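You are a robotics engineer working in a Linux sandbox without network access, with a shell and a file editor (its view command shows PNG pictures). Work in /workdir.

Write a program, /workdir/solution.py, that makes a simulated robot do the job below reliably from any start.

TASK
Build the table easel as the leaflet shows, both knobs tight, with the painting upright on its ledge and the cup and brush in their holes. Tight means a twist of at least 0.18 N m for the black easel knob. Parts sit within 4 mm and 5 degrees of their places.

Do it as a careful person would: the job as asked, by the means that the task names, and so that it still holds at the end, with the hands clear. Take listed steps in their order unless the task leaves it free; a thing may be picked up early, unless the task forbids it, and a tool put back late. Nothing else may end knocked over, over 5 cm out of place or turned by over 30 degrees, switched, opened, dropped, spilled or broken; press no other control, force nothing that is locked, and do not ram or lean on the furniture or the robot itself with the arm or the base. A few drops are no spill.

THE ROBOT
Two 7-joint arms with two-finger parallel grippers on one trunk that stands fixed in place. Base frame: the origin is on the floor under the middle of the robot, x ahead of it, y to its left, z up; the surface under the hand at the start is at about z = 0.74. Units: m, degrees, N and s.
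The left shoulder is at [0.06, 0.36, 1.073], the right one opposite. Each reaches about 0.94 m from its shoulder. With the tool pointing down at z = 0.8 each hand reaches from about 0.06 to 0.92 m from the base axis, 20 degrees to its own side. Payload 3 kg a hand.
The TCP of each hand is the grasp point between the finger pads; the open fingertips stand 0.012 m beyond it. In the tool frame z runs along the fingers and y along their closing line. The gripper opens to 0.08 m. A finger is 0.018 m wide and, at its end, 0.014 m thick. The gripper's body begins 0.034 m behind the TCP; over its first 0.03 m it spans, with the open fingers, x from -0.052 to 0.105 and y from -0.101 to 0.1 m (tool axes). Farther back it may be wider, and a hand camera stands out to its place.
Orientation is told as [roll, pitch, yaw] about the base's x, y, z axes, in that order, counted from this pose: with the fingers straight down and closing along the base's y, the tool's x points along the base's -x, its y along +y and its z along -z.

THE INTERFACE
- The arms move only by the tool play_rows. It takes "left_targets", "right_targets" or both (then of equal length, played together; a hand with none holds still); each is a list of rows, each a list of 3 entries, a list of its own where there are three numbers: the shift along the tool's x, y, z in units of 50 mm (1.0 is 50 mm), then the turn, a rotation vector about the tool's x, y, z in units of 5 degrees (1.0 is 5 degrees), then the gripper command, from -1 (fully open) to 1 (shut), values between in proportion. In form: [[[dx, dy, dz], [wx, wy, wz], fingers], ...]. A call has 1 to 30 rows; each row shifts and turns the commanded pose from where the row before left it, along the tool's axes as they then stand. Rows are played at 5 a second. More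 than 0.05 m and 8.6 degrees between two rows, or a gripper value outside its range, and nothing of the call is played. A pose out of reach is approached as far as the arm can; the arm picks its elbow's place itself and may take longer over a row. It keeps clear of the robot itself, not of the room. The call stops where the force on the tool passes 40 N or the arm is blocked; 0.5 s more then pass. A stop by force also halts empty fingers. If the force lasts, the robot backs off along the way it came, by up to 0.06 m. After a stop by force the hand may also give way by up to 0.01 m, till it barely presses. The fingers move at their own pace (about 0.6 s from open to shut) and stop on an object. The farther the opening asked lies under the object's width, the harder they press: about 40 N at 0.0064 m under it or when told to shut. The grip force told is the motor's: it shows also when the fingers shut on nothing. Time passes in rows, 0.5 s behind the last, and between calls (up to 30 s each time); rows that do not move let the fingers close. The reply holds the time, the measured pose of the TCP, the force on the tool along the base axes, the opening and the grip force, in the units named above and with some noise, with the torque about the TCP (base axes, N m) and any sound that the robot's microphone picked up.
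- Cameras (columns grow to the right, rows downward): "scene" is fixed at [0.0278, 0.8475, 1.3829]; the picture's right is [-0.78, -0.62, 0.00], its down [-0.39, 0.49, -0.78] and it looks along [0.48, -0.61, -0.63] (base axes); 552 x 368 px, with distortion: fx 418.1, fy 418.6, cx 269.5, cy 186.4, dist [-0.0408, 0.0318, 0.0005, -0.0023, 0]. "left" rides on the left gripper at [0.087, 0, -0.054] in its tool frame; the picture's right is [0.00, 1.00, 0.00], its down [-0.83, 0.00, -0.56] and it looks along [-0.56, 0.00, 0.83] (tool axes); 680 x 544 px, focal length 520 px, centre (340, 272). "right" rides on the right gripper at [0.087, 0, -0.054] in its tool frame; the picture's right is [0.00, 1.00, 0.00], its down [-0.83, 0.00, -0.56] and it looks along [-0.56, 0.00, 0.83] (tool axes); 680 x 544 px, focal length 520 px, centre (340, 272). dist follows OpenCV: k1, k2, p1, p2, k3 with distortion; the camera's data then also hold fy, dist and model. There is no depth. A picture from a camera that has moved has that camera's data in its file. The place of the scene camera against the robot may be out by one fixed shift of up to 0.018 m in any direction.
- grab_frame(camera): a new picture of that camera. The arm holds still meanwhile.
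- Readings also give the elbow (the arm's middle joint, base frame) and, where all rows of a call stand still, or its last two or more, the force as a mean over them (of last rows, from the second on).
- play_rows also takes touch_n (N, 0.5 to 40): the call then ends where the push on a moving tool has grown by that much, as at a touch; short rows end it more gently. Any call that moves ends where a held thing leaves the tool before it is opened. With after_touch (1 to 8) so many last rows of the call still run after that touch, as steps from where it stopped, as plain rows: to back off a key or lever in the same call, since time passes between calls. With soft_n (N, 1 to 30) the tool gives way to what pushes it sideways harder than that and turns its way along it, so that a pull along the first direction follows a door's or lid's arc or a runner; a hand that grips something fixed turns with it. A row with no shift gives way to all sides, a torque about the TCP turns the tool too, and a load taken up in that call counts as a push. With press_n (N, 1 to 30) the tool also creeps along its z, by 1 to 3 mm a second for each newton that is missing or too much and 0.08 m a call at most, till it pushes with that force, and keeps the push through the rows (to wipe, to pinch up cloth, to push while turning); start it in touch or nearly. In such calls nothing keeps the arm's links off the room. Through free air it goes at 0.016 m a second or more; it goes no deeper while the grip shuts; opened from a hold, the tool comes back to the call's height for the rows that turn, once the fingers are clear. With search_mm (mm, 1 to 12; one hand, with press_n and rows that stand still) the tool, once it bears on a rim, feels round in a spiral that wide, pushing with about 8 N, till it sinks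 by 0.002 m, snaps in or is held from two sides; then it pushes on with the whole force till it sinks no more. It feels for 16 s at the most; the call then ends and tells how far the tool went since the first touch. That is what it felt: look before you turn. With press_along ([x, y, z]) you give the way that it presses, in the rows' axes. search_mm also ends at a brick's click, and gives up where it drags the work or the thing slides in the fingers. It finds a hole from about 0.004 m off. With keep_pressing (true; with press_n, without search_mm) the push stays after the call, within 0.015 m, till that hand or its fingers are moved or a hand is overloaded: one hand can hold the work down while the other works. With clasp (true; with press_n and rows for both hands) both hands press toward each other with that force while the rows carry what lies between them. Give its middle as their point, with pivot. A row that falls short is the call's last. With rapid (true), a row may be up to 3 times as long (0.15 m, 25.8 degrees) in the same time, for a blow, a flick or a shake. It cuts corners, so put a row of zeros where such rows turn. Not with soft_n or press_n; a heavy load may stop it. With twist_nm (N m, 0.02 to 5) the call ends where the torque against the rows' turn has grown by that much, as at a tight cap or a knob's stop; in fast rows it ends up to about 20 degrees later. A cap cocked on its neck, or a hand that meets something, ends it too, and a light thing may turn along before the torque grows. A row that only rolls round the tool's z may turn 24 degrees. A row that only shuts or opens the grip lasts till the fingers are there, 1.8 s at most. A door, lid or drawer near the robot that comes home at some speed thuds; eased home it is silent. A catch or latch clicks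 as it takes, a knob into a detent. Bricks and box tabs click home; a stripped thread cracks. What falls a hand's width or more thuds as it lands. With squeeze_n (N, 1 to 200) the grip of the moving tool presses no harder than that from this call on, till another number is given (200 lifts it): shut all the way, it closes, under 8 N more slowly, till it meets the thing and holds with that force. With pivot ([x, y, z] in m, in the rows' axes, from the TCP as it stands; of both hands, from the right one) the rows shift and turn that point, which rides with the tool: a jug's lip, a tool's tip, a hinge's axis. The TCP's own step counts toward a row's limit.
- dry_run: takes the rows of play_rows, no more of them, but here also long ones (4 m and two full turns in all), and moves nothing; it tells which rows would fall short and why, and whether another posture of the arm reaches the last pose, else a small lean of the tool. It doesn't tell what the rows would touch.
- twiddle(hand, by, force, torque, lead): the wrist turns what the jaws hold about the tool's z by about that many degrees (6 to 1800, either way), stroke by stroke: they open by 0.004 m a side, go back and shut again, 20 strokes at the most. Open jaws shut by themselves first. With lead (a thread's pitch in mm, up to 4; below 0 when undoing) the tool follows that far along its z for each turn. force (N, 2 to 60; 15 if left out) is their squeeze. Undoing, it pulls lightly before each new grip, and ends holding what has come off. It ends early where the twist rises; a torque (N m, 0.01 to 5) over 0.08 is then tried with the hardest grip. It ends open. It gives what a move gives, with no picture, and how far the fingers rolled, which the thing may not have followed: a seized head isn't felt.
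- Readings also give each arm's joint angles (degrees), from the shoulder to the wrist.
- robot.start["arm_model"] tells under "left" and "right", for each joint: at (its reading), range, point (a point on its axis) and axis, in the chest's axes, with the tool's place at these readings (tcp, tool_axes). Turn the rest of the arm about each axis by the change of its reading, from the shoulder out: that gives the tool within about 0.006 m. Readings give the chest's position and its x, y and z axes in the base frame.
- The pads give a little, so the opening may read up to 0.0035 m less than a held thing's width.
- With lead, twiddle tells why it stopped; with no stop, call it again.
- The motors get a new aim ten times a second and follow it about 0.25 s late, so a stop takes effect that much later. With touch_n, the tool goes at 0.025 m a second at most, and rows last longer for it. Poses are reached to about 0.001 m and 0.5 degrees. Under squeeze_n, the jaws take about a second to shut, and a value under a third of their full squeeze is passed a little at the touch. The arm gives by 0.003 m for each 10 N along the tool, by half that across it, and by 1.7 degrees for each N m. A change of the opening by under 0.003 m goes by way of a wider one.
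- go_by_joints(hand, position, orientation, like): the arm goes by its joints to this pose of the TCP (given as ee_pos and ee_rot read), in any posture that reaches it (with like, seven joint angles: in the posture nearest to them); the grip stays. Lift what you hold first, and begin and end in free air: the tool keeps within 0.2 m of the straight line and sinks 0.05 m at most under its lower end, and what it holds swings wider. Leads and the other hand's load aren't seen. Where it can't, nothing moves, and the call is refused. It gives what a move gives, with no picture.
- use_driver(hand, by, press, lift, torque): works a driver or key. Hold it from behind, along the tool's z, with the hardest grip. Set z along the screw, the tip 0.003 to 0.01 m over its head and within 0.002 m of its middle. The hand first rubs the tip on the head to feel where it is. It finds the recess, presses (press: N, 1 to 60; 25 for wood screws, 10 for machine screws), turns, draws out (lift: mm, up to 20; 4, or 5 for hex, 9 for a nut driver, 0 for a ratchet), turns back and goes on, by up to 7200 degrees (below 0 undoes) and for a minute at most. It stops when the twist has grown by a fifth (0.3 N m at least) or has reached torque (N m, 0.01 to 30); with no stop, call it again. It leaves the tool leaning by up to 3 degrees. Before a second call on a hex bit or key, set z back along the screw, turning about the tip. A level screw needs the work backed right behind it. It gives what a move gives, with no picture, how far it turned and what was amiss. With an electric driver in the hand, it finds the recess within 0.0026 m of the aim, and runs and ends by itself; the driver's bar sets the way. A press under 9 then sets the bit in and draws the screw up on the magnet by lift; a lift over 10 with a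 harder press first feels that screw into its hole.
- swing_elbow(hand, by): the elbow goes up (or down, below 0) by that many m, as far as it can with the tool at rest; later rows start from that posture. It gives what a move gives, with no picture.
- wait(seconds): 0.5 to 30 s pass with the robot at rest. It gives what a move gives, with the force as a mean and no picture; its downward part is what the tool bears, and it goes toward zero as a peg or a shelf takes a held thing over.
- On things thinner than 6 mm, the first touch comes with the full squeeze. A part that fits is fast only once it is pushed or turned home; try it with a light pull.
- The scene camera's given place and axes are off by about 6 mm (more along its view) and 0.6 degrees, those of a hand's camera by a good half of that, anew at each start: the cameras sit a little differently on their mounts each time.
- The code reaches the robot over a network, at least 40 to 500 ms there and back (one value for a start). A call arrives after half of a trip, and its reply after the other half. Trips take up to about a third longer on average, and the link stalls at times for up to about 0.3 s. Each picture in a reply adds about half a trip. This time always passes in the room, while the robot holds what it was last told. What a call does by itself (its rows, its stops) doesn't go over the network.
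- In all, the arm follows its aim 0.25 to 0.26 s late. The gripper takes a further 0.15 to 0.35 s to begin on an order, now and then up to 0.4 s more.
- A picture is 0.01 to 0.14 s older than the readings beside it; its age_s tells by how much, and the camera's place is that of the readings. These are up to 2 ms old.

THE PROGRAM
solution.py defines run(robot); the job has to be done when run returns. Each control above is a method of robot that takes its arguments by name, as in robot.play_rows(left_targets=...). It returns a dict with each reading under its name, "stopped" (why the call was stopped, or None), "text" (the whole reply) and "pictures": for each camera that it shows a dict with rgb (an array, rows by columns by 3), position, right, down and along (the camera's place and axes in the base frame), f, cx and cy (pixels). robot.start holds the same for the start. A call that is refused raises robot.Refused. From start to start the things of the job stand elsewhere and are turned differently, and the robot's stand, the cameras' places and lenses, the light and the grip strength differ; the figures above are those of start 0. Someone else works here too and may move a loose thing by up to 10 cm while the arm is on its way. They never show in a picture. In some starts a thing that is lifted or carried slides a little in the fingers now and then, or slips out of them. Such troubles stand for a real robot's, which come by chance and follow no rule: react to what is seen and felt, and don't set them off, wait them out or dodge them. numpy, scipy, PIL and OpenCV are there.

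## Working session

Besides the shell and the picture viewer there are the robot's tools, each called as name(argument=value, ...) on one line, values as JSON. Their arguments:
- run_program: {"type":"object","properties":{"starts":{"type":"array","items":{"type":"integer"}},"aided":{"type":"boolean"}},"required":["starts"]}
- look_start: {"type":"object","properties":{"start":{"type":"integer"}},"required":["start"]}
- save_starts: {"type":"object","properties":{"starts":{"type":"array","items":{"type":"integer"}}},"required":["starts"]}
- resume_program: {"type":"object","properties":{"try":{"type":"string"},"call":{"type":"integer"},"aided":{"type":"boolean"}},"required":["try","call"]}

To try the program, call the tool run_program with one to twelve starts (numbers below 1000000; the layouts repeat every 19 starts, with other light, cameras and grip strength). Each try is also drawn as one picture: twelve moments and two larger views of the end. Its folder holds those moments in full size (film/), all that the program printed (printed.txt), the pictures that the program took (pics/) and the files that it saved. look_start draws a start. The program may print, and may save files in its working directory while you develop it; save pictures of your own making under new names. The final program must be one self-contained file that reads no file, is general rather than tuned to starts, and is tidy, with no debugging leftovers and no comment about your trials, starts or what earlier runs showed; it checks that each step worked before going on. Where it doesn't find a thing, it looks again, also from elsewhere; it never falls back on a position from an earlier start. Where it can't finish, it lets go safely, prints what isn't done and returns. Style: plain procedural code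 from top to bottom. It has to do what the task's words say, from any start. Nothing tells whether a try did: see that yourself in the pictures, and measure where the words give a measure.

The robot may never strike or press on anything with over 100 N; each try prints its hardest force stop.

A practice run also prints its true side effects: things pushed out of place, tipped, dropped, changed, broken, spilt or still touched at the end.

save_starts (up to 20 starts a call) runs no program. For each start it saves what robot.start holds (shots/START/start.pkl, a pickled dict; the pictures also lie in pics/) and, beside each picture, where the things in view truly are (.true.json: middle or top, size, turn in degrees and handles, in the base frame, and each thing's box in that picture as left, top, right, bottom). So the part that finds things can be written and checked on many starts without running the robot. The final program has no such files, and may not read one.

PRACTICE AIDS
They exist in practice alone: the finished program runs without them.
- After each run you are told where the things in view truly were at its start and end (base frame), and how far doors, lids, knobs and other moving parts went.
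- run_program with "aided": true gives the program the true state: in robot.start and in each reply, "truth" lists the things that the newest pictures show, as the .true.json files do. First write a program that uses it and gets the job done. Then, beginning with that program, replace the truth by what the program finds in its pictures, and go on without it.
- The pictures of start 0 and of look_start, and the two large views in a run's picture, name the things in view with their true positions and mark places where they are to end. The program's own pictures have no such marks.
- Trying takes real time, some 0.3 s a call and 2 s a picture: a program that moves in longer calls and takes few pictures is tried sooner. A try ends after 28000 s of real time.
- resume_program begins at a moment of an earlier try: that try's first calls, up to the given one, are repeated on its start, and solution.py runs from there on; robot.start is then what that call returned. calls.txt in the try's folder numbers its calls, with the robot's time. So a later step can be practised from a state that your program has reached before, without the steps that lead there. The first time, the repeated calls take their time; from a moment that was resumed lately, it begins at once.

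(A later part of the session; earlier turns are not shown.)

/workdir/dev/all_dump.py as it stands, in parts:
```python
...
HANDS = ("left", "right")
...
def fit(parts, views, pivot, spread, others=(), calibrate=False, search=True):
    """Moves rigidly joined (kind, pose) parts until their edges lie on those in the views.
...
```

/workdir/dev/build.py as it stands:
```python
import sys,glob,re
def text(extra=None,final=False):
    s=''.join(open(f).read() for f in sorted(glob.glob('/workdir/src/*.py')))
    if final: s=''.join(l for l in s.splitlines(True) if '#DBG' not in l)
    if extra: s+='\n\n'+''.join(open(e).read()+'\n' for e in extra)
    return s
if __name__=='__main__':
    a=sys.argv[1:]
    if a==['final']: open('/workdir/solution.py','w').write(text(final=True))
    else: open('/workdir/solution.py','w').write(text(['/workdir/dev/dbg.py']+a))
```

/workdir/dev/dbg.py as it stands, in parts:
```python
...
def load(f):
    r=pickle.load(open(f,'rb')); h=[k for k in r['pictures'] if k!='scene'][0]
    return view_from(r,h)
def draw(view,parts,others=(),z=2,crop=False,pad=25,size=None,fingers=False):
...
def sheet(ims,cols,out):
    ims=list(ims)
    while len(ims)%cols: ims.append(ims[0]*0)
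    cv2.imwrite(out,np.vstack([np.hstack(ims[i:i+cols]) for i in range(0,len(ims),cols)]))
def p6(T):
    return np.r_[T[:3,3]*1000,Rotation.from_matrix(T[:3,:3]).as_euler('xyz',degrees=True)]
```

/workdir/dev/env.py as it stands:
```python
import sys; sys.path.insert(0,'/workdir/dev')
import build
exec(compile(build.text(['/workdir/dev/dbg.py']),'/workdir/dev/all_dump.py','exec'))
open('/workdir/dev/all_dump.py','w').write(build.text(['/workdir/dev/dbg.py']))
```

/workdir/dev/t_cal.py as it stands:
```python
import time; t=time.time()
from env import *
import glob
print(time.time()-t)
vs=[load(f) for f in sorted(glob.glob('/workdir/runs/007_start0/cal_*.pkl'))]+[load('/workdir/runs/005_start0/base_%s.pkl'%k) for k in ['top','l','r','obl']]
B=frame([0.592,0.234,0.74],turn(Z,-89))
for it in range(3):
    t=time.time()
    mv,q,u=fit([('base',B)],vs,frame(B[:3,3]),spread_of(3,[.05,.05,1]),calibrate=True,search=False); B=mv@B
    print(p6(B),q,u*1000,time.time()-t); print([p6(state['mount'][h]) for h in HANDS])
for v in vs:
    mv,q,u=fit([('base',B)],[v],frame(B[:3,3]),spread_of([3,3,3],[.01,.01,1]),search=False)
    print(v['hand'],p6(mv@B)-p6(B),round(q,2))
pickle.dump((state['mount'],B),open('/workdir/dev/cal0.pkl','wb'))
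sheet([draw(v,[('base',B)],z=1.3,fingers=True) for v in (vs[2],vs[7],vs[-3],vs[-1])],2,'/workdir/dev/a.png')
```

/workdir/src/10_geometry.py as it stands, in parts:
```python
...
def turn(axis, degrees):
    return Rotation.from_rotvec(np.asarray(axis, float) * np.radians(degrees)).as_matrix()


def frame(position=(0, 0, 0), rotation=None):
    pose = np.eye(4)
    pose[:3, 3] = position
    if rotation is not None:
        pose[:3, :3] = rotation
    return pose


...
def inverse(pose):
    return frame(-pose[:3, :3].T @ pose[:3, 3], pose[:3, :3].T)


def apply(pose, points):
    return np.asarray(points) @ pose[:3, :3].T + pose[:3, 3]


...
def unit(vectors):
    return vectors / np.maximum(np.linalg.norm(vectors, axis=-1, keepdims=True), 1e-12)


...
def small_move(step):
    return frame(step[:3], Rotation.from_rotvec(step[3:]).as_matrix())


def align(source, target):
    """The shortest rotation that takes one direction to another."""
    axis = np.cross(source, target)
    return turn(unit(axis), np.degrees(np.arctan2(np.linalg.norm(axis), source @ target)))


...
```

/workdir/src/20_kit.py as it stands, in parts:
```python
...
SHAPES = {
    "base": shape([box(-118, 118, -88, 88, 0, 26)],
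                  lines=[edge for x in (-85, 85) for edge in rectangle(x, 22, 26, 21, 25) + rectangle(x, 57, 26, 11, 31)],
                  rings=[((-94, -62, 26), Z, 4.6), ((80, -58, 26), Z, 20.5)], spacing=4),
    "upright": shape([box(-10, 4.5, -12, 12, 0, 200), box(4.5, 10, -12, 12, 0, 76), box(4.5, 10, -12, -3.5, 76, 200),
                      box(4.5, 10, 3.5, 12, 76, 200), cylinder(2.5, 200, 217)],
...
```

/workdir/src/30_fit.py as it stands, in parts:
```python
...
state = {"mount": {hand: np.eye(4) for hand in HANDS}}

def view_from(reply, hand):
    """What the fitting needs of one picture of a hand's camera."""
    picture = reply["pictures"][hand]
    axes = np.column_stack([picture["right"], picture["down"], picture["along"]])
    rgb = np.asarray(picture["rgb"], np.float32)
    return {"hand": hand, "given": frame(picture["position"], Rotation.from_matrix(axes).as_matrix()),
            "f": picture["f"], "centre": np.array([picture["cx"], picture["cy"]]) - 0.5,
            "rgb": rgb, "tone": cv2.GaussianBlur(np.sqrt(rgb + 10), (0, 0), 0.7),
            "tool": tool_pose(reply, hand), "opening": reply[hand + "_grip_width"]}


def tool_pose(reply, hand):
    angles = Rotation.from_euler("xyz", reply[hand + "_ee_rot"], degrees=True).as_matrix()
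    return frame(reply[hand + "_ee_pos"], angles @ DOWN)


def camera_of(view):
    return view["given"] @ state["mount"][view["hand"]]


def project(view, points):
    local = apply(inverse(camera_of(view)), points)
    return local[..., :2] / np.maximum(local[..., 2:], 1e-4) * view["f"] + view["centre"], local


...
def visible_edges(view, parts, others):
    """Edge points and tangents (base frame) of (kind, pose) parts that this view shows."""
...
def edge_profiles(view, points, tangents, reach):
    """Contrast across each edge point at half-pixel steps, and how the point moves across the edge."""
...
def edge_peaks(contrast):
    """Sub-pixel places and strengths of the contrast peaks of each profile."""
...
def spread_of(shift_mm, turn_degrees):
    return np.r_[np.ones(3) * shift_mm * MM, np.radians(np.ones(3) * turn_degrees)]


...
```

View /workdir/dev/a.png

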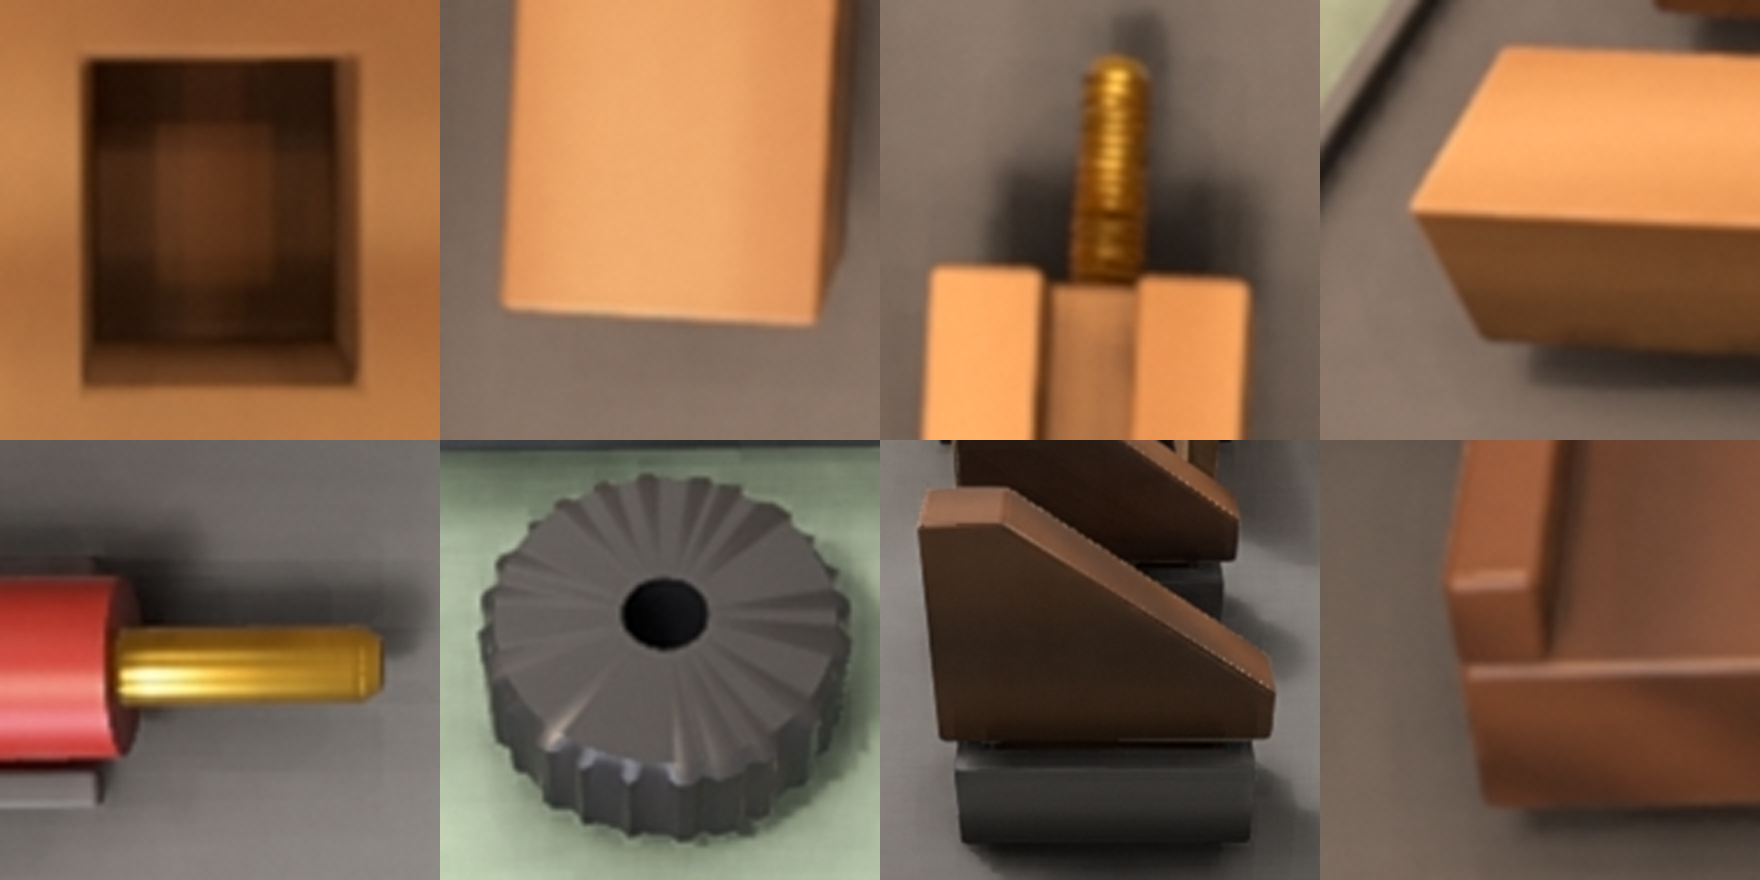

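```bash
cd /workdir; python3 - <<'E'
import re
s=open('src/30_fit.py').read()
s=s.replace('''def view_from(reply, hand):
    """What the fitting needs of one picture of a hand's camera."""
    picture = reply["pictures"][hand]
    axes = np.column_stack([picture["right"], picture["down"], picture["along"]])
    rgb = np.asarray(picture["rgb"], np.float32)
    return {"hand": hand, "given": frame(picture["position"], Rotation.from_matrix(axes).as_matrix()),
            "f": picture["f"], "centre": np.array([picture["cx"], picture["cy"]]) - 0.5,
            "rgb": rgb, "tone": cv2.GaussianBlur(np.sqrt(rgb + 10), (0, 0), 0.7),
            "tool": tool_pose(reply, hand), "opening": reply[hand + "_grip_width"]}
''','''def given_pose(picture):
    axes = np.column_stack([picture["right"], picture["down"], picture["along"]])
    return frame(picture["position"], Rotation.from_matrix(axes).as_matrix())


def view_from(picture, hand, opening):
    """What the fitting needs of one picture of a hand's camera."""
    rgb = np.asarray(picture["rgb"], np.float32)
    return {"hand": hand, "given": given_pose(picture), "tool": given_pose(picture) @ inverse(state["bracket"][hand]),
            "f": picture["f"], "centre": np.array([picture["cx"], picture["cy"]]) - 0.5, "opening": opening,
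            "rgb": rgb, "tone": cv2.GaussianBlur(np.sqrt(rgb + 10), (0, 0), 0.7)}
''')
open('src/30_fit.py','w').write(s)
s=open('dev/dbg.py').read()
s=s.replace("    return view_from(r,h)","    return view_from(r['pictures'][h],h,r.get('opening',0.08))\ndef use_start(i):\n    d=pickle.load(open('/workdir/shots/%d/start.pkl'%i,'rb'))\n    state['bracket']={h:inverse(tool_pose(d,h))@given_pose(d['pictures'][h]) for h in HANDS}; state['mount']={h:np.eye(4) for h in HANDS}\n    return d")
open('dev/dbg.py','w').write(s)
E
cd dev; sed -i 's/^print(time.time()-t)/for i in (3,2,1,0): use_start(i); print([p6(state["bracket"][h]) for h in HANDS])/' t_cal.py; rm a.png; python3 t_cal.py
```

```text
[array([ 87.2 ,  -0.2 , -53.5 , -34.11,  -0.04,  90.  ]), array([ 87.3 ,   0.7 , -53.8 , -34.13,  -0.05,  90.  ])]
[array([ 85.7 ,  -0.2 , -53.4 , -34.16,   0.08,  90.06]), array([ 86.2 ,  -1.3 , -54.  , -34.15,   0.1 ,  90.03])]
[array([ 86.1 ,  -0.1 , -53.7 , -34.21,   0.  ,  89.95]), array([ 86.2 ,  -0.9 , -53.6 , -34.23,  -0.02,  89.93])]
[array([ 86.8 ,   0.9 , -53.7 , -34.33,  -0.1 ,  89.92]), array([ 86.  ,   1.1 , -53.9 , -34.3 ,  -0.11,  89.93])]
[592.04 234.2  739.66   0.    -0.11 -89.17] 0.9278633082464959 [0.03 0.03 0.13 0.52 0.59 0.63] 0.7887909412384033
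[array([ 1.67, -1.01,  3.03,  0.11, -0.07, -0.28]), array([ 4.79,  4.12, -1.17,  0.29,  0.29,  0.44])]
[592.04 234.21 739.66   0.01  -0.16 -89.17] 0.9208624094479095 [0.03 0.03 0.13 0.52 0.59 0.64] 0.8597667217254639
[array([ 1.72, -1.05,  3.03,  0.11, -0.08, -0.29]), array([ 4.76,  4.3 , -1.1 ,  0.31,  0.29,  0.44])]
[592.04 234.21 739.66   0.01  -0.19 -89.17] 0.9191131881421609 [0.03 0.03 0.13 0.52 0.59 0.64] 0.7360365390777588
[array([ 1.74, -1.08,  3.03,  0.1 , -0.09, -0.29]), array([ 4.76,  4.37, -1.04,  0.32,  0.29,  0.44])]
left [ 0.17  0.07 -0.11 -0.   -0.    0.02] 0.97
left [ 0.09  0.06 -0.13 -0.   -0.   -0.02] 0.96
left [-0.03  0.13 -0.07  0.    0.    0.01] 0.97
left [-0.11  0.1  -0.07 -0.   -0.    0.01] 0.99
left [-0.14 -0.08 -0.16  0.   -0.    0.04] 0.98
left [-0.19 -0.01  0.31 -0.   -0.   -0.05] 1.0
left [-0.4  -0.2   0.21 -0.   -0.   -0.07] 0.86
right [ 0.2  -0.29 -0.26  0.    0.   -0.05] 0.89
right [ 0.16 -0.03 -0.21 -0.   -0.   -0.06] 0.84
right [ 0.4   0.27 -0.1   0.    0.   -0.02] 0.95
right [ 0.19  0.17 -0.36 -0.   -0.   -0.06] 0.89
right [ 0.53  0.25  0.44 -0.   -0.   -0.07] 0.91
left [-0.07 -0.07  0.1  -0.   -0.    0.01] 0.98
left [-0.17 -0.21  0.4   0.    0.    0.02] 0.99
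left [ 0.02 -0.14 -0.81  0.   -0.   -0.01] 0.95
left [-0.34  0.18  0.43 -0.    0.   -0.03] 1.0
```

View /workdir/dev/a.png

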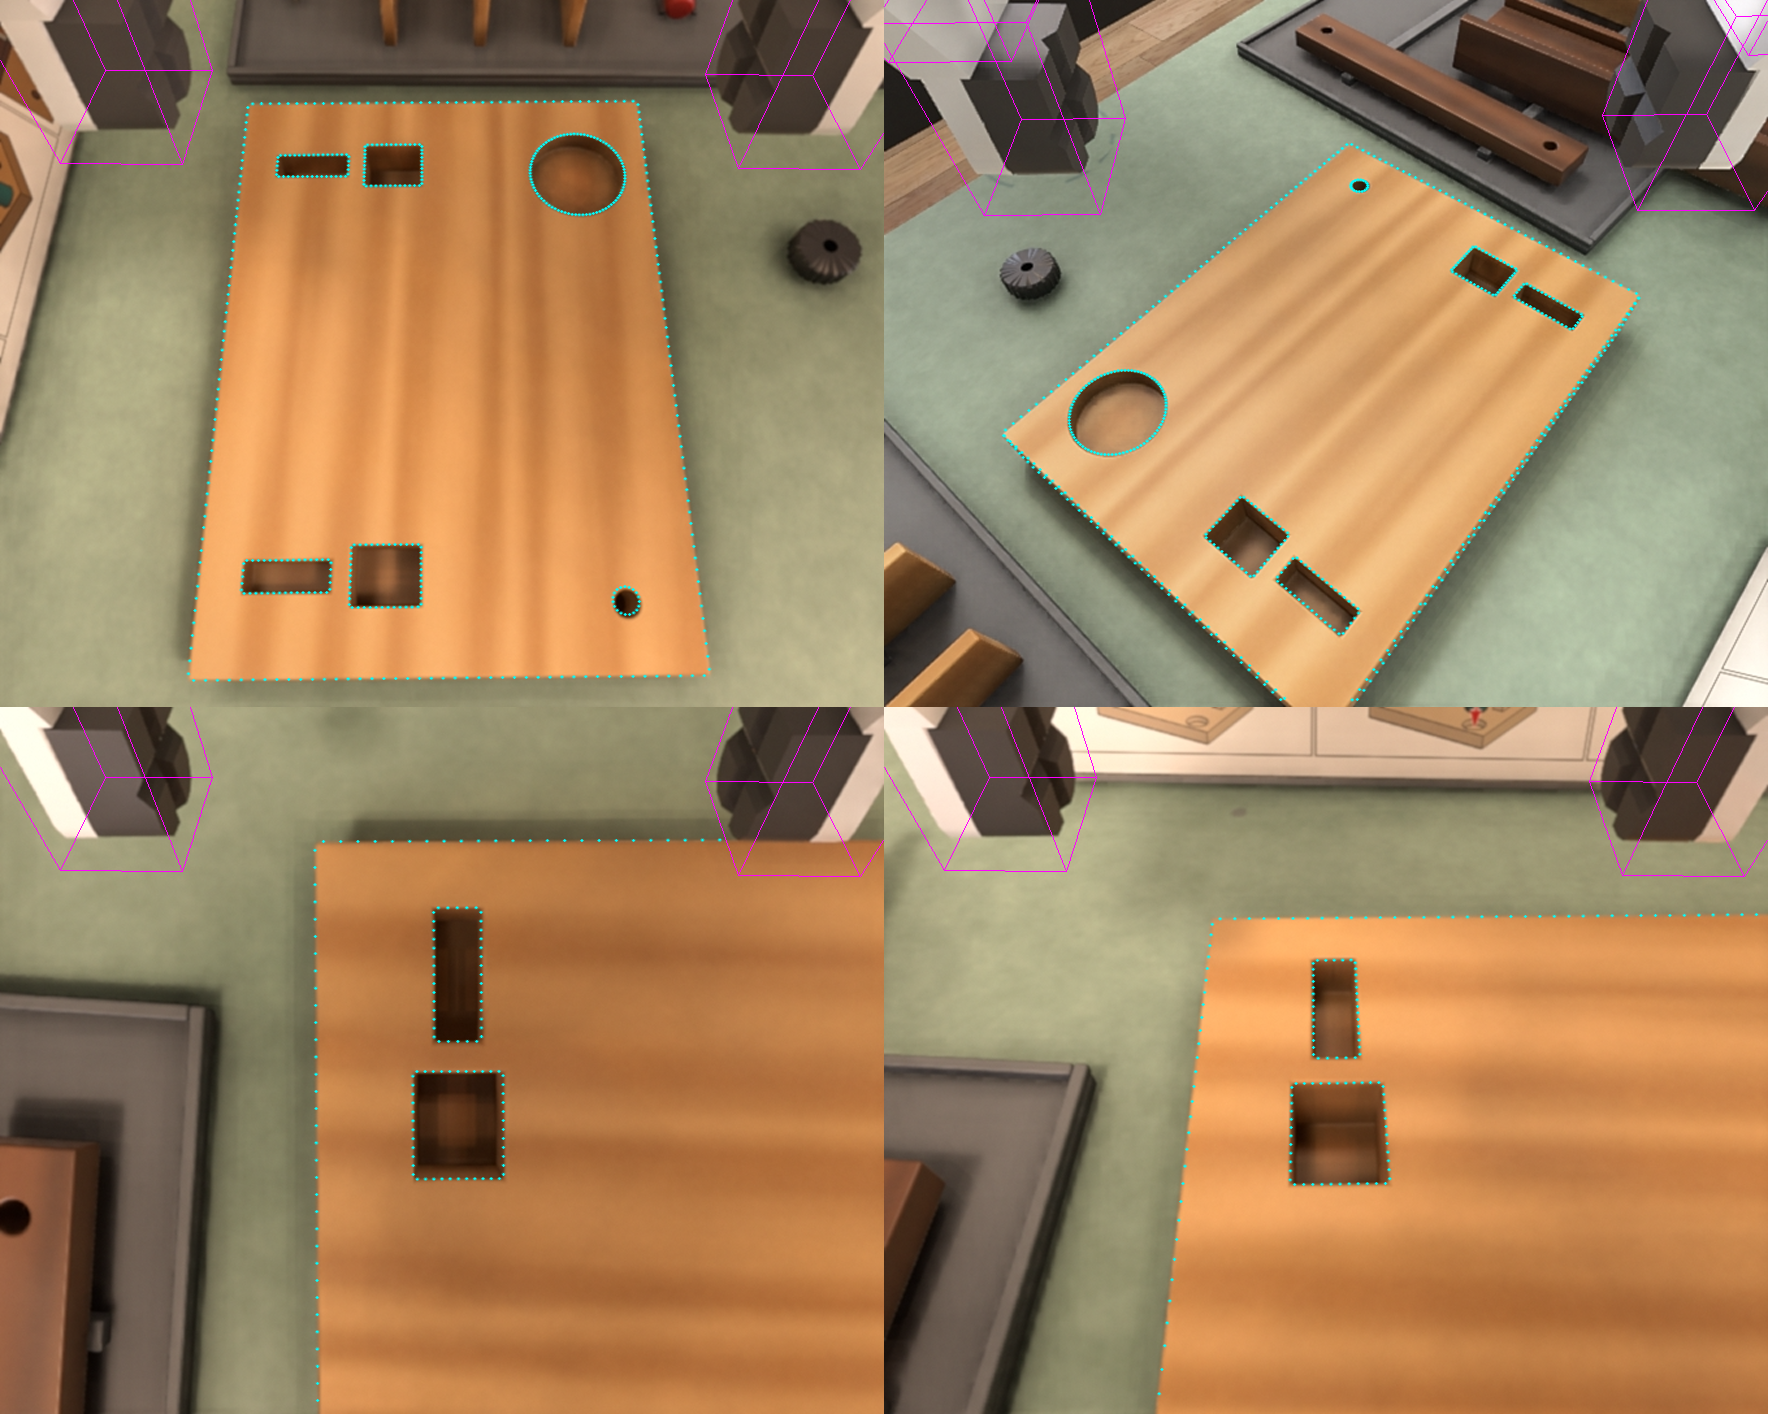

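```bash
cd /workdir/dev; cat > t_cal2.py <<'E'
from env import *
import glob
from scipy.optimize import least_squares
use_start(0)
state['mount'],B=pickle.load(open('/workdir/dev/cal0.pkl','rb'))
vs=[load(f) for f in sorted(glob.glob('/workdir/runs/007_start0/cal_*.pkl'))]+[load('/workdir/runs/005_start0/base_%s.pkl'%k) for k in ['top','l','r','obl']]
B=frame(B[:3,3],turn(Z,-89.17))
obs=[]
for k,v in enumerate(vs):
    P,T=visible_edges(v,[('base',B)],[])
    c,g,w=edge_profiles(v,P,T,4); pl,s=edge_peaks(c)
    m=s*np.exp(-0.5*(pl/1.2)**2); ch=np.arange(len(P)),m.argmax(1); ok=(m[ch]>0.4)
    px=project(v,P)[0]; al=unit(project(v,P+T*0.5e-3)[0]-px); n=al[:,::-1]*(1,-1)
    L=apply(inverse(B),P)*1000
    ok&=L[:,2]>25.9
    obs.append((v,L[ok],n[ok],(px+n*pl[ch][:,None])[ok]))
def model(L,d):
    L=L.copy(); x,y=L[:,0],L[:,1]; ax=abs(x); sx=np.sign(x)
    out=(ax>117.9)|(abs(y)>87.9); mo=~out&(y>5)&(y<36); sl=~out&(y>38); br=~out&(y<0)&(x<0); cu=~out&(y<0)&(x>0)
    M=L.copy()
    M[out,0]*=1+d[0]/118; M[out,1]*=1+d[1]/88
    M[mo,0]=sx[mo]*(85+(ax[mo]-85)*(1+d[2]/21)); M[mo,1]=22+d[3]+(y[mo]-22)*(1+d[4]/25)
    M[sl,0]=sx[sl]*(85+(ax[sl]-85)*(1+d[5]/11)); M[sl,1]=57+d[6]+(y[sl]-57)*(1+d[7]/31)
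    M[br,:2]=np.array([-94,-62])+d[8:10]+(L[br,:2]-[-94,-62])*(1+d[10]/4.6)
    M[cu,:2]=np.array([80,-58])+d[11:13]+(L[cu,:2]-[80,-58])*(1+d[13]/20.5)
    return M/1000
def res(p,lens,split=False):
    Bp=B@small_move(np.r_[p[:3]/1000,0,0,np.radians(p[3])]); r=[]
    for v,L,n,m in obs:
        i=HANDS.index(v['hand']); q=p[4+10*i:14+10*i]
        C=camera_of(v)@small_move(np.r_[q[:3]/1000,np.radians(q[3:6])])
        l=apply(inverse(C),apply(Bp,model(L,p[24:]))); u=l[:,:2]/l[:,2:]
        u=u*(1+lens[0]*q[6]/100+lens[1]*q[7]*(u**2).sum(1,keepdims=True)/100)*v['f']+v['centre']+lens[2]*q[8:10]
        r.append(((u-m)*n).sum(1))
    return r if split else np.concatenate(r+[p*0.01])
for lens in [(0,0,0),(1,0,0),(1,1,0),(1,1,1)]:
    s=least_squares(res,np.zeros(38),args=(lens,),loss='soft_l1',f_scale=0.3)
    print(lens,np.sqrt(np.mean(s.fun**2)).round(3),s.x[:4],s.x[4:14],s.x[14:24],'\n  ',s.x[24:])
    print('  ',np.array([np.sqrt(np.mean(r**2)) for r in res(s.x,lens,True)]))
E
python3 t_cal2.py
```

```text
(0, 0, 0) 0.463 [ 0.06 -0.01 -0.06  0.01] [-0.18 -0.05  0.19 -0.01  0.03  0.02 -0.   -0.   -0.   -0.  ] [-0.32 -0.66  0.01 -0.1   0.04  0.08 -0.   -0.    0.   -0.  ] 
   [-0.02 -0.09 -0.23 -0.06 -0.19 -0.   -0.03 -0.02 -0.9   0.02 -0.28 -0.16 -0.01  0.3 ]
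   [0.37 0.21 0.32 0.42 0.36 0.6  0.3  0.81 0.28 0.38 0.55 0.72 0.26 0.57 0.45 0.67]
(1, 0, 0) 0.459 [ 0.06 -0.02 -0.07  0.01] [-0.18 -0.03  0.5  -0.    0.03  0.02 -0.12  0.   -0.   -0.  ] [-0.33 -0.67  1.05 -0.09  0.05  0.07 -0.35 -0.    0.   -0.  ] 
   [-0.01 -0.08 -0.24 -0.05 -0.19  0.   -0.02 -0.02 -0.92  0.   -0.28 -0.15 -0.    0.3 ]
   [0.36 0.21 0.32 0.41 0.35 0.57 0.33 0.8  0.26 0.37 0.54 0.73 0.26 0.59 0.49 0.63]
(1, 1, 0) 0.459 [ 0.06 -0.02 -0.07  0.01] [-0.17 -0.03  0.41 -0.    0.03  0.02 -0.13  0.21 -0.   -0.  ] [-0.33 -0.66  0.91 -0.09  0.05  0.07 -0.33  0.19  0.   -0.  ] 
   [-0.02 -0.08 -0.24 -0.05 -0.19 -0.   -0.02 -0.02 -0.92  0.01 -0.28 -0.15 -0.01  0.3 ]
   [0.36 0.21 0.32 0.41 0.35 0.55 0.33 0.8  0.26 0.37 0.54 0.73 0.27 0.57 0.48 0.67]
(1, 1, 1) 0.452 [ 0.06 -0.02 -0.1   0.  ] [-0.15 -0.06  0.47  0.01  0.06  0.03 -0.13  0.24  0.35 -0.19] [-0.36 -0.69 -0.76 -0.51 -0.3   0.06  0.15  0.57 -3.44  3.84] 
   [-0.04 -0.1  -0.24 -0.07 -0.19 -0.   -0.04 -0.02 -0.88 -0.   -0.28 -0.17 -0.    0.28]
   [0.35 0.2  0.33 0.41 0.35 0.52 0.33 0.72 0.28 0.42 0.52 0.75 0.27 0.59 0.48 0.68]
```

```bash
cd /workdir/dev; cat >> t_cal2.py <<'E'
s=least_squares(res,np.zeros(38),args=((0,0,0),),loss='soft_l1',f_scale=0.3); p=s.x
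Bp=B@small_move(np.r_[p[:3]/1000,0,0,np.radians(p[3])])
for v,L,n,m in obs:
    i=HANDS.index(v['hand']); q=p[4+10*i:14+10*i]
    C=camera_of(v)@small_move(np.r_[q[:3]/1000,np.radians(q[3:6])])
    def r1(d):
        l=apply(inverse(C@small_move(np.r_[d[:3]/1000,np.radians(d[3:])])),apply(Bp,model(L,p[24:]))); u=l[:,:2]/l[:,2:]*v['f']+v['centre']
        return np.r_[((u-m)*n).sum(1),d[:3]*1,d[3:]*5]
    t=least_squares(r1,np.zeros(6),loss='soft_l1',f_scale=0.3)
    print(v['hand'],t.x,np.sqrt(np.mean(t.fun[:-6]**2)).round(2),np.median(abs(t.fun[:-6])).round(2))
E
python3 t_cal2.py | tail -16; cat ../runs/007_start0/pics/*_left.json | tr '}' '\n' | tail -3; python3 - <<'E'
import pickle,glob
r=pickle.load(open('/workdir/runs/007_start0/cal_left_0.pkl','rb')); print(r.keys(), r['text'])
E
```

```text
left [-0.46 -0.49 -0.13 -0.06  0.07 -0.  ] 0.21 0.13
left [-0.27 -0.2  -0.04 -0.05  0.04  0.02] 0.17 0.11
left [ 0.5   0.14  0.13  0.01 -0.1  -0.02] 0.24 0.16
left [-0.38 -1.04 -0.17 -0.18  0.05  0.02] 0.21 0.13
left [ 0.95 -0.85 -0.18 -0.15 -0.19 -0.02] 0.23 0.16
left [ 0.1   0.18  0.35  0.06  0.02 -0.01] 0.25 0.18
left [-0.07  0.06  0.37 -0.01  0.02 -0.  ] 0.21 0.13
right [-0.68 -1.16  0.16 -0.31  0.15 -0.03] 0.28 0.15
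right [-0.52 -0.68  0.02 -0.09  0.07  0.02] 0.24 0.16
right [-1.17 -1.09  0.37 -0.14  0.19  0.01] 0.24 0.14
right [-0.47 -1.   -0.11 -0.23  0.13 -0.02] 0.32 0.17
right [-0.87 -0.84  0.23 -0.04  0.11 -0.03] 0.28 0.12
left [-0.54 -0.21  0.07 -0.05  0.11 -0.01] 0.2 0.13
left [ 0.19  0.09  0.15 -0.03 -0.01  0.01] 0.27 0.18
left [-0.04  0.08 -0.21  0.    0.03  0.02] 0.38 0.17
left [-0.07 -0.03  0.48 -0.03 -0.05  0.01] 0.3 0.19
{"position": [0.6572, 0.2464, 1.0269], "right": [0.1807, -0.9836, 0.0014], "down": [-0.9544, -0.1751, 0.2416], "along": [-0.2374, -0.045, -0.9704], "f": 520.5, "cx": 340.0, "cy": 272.0, "age_s": 0.022
{"position": [0.5352, 0.2935, 0.9477], "right": [0.7083, 0.7059, -0.0006], "down": [0.6429, -0.6448, 0.4137], "along": [0.2916, -0.2934, -0.9105], "f": 520.5, "cx": 340.0, "cy": 272.0, "age_s": 0.015
{"position": [0.3667, 0.2326, 1.0966], "right": [0.0016, 1.0, 0.0029], "down": [0.8237, -0.003, 0.567], "along": [0.567, 0.0014, -0.8237], "f": 520.5, "cx": 340.0, "cy": 272.0, "age_s": 0.02
dict_keys(['stopped', 'text', 'taken', 'pictures']) taken
```

```bash
cd /workdir; sed -i 's/rectangle(x, 22, 26, 21, 25)/rectangle(x, 22, 26, 20.8, 24.8)/; s/((-94, -62, 26), Z, 4.6), ((80, -58, 26), Z, 20.5)/((-95, -62, 26), Z, 4.35), ((80, -58, 26), Z, 20.8)/' src/20_kit.py
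cd dev; cat > dims.py <<'E'
def dims(kind,items,scale=2.0):
    # items: list of (pose,[views]); solves a shift for every distinct coordinate level
    rows=[];keys={}
    for k,(T,vs) in enumerate(items):
      for v in vs:
        P,Tn=visible_edges(v,[(kind,T)],[])
        c,g,w=edge_profiles(v,P,Tn,10); pl,s=edge_peaks(c)
        L=apply(inverse(T),P)*1000; tl=Tn@T[:3,:3]; gl=g@T[:3,:3]/1000
        for i in range(len(P)):
            if abs(tl[i]).max()<0.99999: continue
            e={}
            for a in range(3):
                if abs(tl[i,a])<0.5:
                    e[keys.setdefault(('xyz'[a],round(L[i,a],1)+0.0),len(keys))]=gl[i,a]
            rows.append((e,pl[i],s[i]))
    A=np.zeros((len(rows),len(keys)))
    for i,r in enumerate(rows):
        for j,x in r[0].items(): A[i,j]=x
    pl=np.array([r[1] for r in rows]); s=np.array([r[2] for r in rows]); d=np.zeros(len(keys))
    for sc in [scale*2,scale*1.5,scale,1.2,1,0.8,0.8]:
        m=s*np.exp(-0.5*((pl-(A@d)[:,None])/sc)**2); ch=np.arange(len(pl)),m.argmax(1)
        N=A.T@(A*m[ch][:,None])+np.eye(len(d))*0.5; d=np.linalg.solve(N,A.T@(m[ch]*pl[ch]))
    sd=np.sqrt(np.diag(np.linalg.inv(N)))
    print(kind,'; '.join('%s%g>%.2f(%.2f)'%(k[0],k[1],k[1]+d[j],sd[j]) for k,j in sorted(keys.items()) if sd[j]<0.4))
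E
cat > t_dim.py <<'E'
from env import *
exec(open('dims.py').read())
use_start(0)
state['mount'],B=pickle.load(open('/workdir/dev/cal0.pkl','rb'))
L=lambda *n:[load('/workdir/runs/005_start0/%s.pkl'%k) for k in n]
def go(kind,T,vs,sp=spread_of([2,2,.4],[.3,.3,2])):
    mv,q,u=fit([(kind,T)],vs,frame(apply(T,SHAPES[kind]['middle'])),sp); T=mv@T
    print(kind,p6(T),round(q,2)); return T
def at(kind,c,R): return frame(np.array(c)-R@SHAPES[kind]['middle'],R)
ims=[]
vs=L('up_top','up_a','up_b','up_side','ledge_top')
Ru=turn(Z,-3)@np.column_stack([Z,-Y,X])
U=[go('upright',at('upright',c,Ru),vs) for c in ([.515,.596,.762],[.518,.648,.762])]
dims('upright',[(u,vs) for u in U]); ims+=[draw(v,[('upright',u) for u in U],z=.95) for v in vs[1:3]]
vs=L('ledge_top','ledge_end','ledge_end2','up_side','up_top')+[load('/workdir/runs/007_start0/cal_right_8.pkl')]
Le=go('ledge',at('ledge',[.607,.501,.768],turn(Z,-178)),vs,spread_of([2,2,1],[1,1,2])); dims('ledge',[(Le,vs)]); ims+=[draw(v,[('ledge',Le)],z=.95) for v in vs[1:3]]
vs=vs+[load('/workdir/runs/007_start0/cal_right_7.pkl')]+L('base_l')
Ra=go('rail',at('rail',[.503,.428,.758],turn(Z,-3)),vs); dims('rail',[(Ra,vs)]); ims+=[draw(v,[('rail',Ra)],z=.95) for v in vs[0:1]]
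vs=L('tray_top','peg_top','peg_obl','brace_top','brace_side','paint','cup')
S=[go('slat',at('slat',[x,-.015,.765],turn(Z,-90)),vs) for x in (.53,.575,.62)]; dims('slat',[(s,vs) for s in S])
Bs=[go('brace',at('brace',[.555,y,.770],turn(Z,-90)),vs) for y in (-.13,-.175)]; dims('brace',[(s,vs) for s in Bs])
Pg=[go('peg',at('peg',[.474,y,.753],align(Z,d*Y)),vs) for y,d in ((.026,-1),(-.056,1))]
Pa=go('painting',at('painting',[.67,-.015,.821],turn(Z,-90)),vs);dims('painting',[(Pa,vs)])
Br=go('brush',at('brush',[.66,-.16,.823],turn(Z,-90)),vs)
Cu=go('cup',at('cup',[.466,-.174,.763],turn(Z,-90)),vs)
Kn=go('knob',at('knob',[.344,-.06,.747],turn(Z,-90)),L('knob'))
ims+=[draw(vs[4],[('slat',s) for s in S]+[('brace',b) for b in Bs]+[('cup',Cu)],z=.95)]
sheet(ims,3,'a.png')
sheet([draw(vs[1],[('peg',Pg[0])],crop=True),draw(vs[4],[('brace',Bs[1])],crop=True),draw(vs[5],[('brush',Br)],crop=True),draw(vs[6],[('cup',Cu)],crop=True),draw(L('knob')[0],[('knob',Kn)],crop=True),draw(vs[5],[('painting',Pa)],crop=True),draw(vs[3],[('brush',Br)],crop=True),draw(L('base_l')[0],[('rail',Ra)],crop=True)],4,'b.png')
E
python3 t_dim.py
```

```text
upright [405.54 602.2  762.13 -93.28 -89.78 -89.78] 0.82
upright [ 408.27  654.18  761.61  -70.84  -89.63 -112.3 ] 0.9
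upright x-10>-9.74(0.06); x4.5>4.47(0.07); x10>9.88(0.03); y-12>-11.97(0.02); y-3.5>-3.64(0.02); y-2.5>-2.40(0.12); y2.4>2.38(0.28); y2.5>2.48(0.12); y3.5>3.65(0.02); y12>11.95(0.02); z0>2.01(0.05); z53.5>54.38(0.15); z60.5>60.94(0.19); z76>74.64(0.11); z200>199.81(0.05)
ledge [ 607.68  488.51  752.33    0.12   -1.18 -178.02] 0.6
ledge x-112>-111.49(0.12); x-96>-95.70(0.16); x-74>-73.85(0.19); x74>73.92(0.07); x96>96.23(0.07); x112>111.79(0.04); y-47>-46.26(0.03); y-42>-40.72(0.03); y-13>-13.60(0.06); y13>12.52(0.03); y20>20.07(0.04); z0>-0.21(0.09); z12>12.65(0.06); z20>21.02(0.07); z34>33.96(0.06)
rail [503.13 428.27 751.8   -0.17  -0.38  -2.93] 0.84Traceback (most recent call last):
  File "/workdir/dev/t_dim.py", line 18, in <module>
    Ra=go('rail',at('rail',[.503,.428,.758],turn(Z,-3)),vs); dims('rail',[(Ra,vs)]); ims+=[draw(v,[('rail',Ra)],z=.95) for v in vs[0:1]]
                                                             ~~~~^^^^^^^^^^^^^^^^^^
  File "<string>", line 7, in dims
  File "/workdir/dev/all_dump.py", line 293, in edge_profiles
    tones = tones + cv2.remap(view["tone"], grid, None, cv2.INTER_LINEAR, borderMode=cv2.BORDER_REPLICATE) / 3
                    ~~~~~~~~~^^^^^^^^^^^^^^^^^^^^^^^^^^^^^^^^^^^^^^^^^^^^^^^^^^^^^^^^^^^^^^^^^^^^^^^^^^^^^
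cv2.error: OpenCV(4.12.0) /io/opencv/modules/imgproc/src/imgwarp.cpp:1703: error: (-215:Assertion failed) !_map1.empty() in function 'remap'
```

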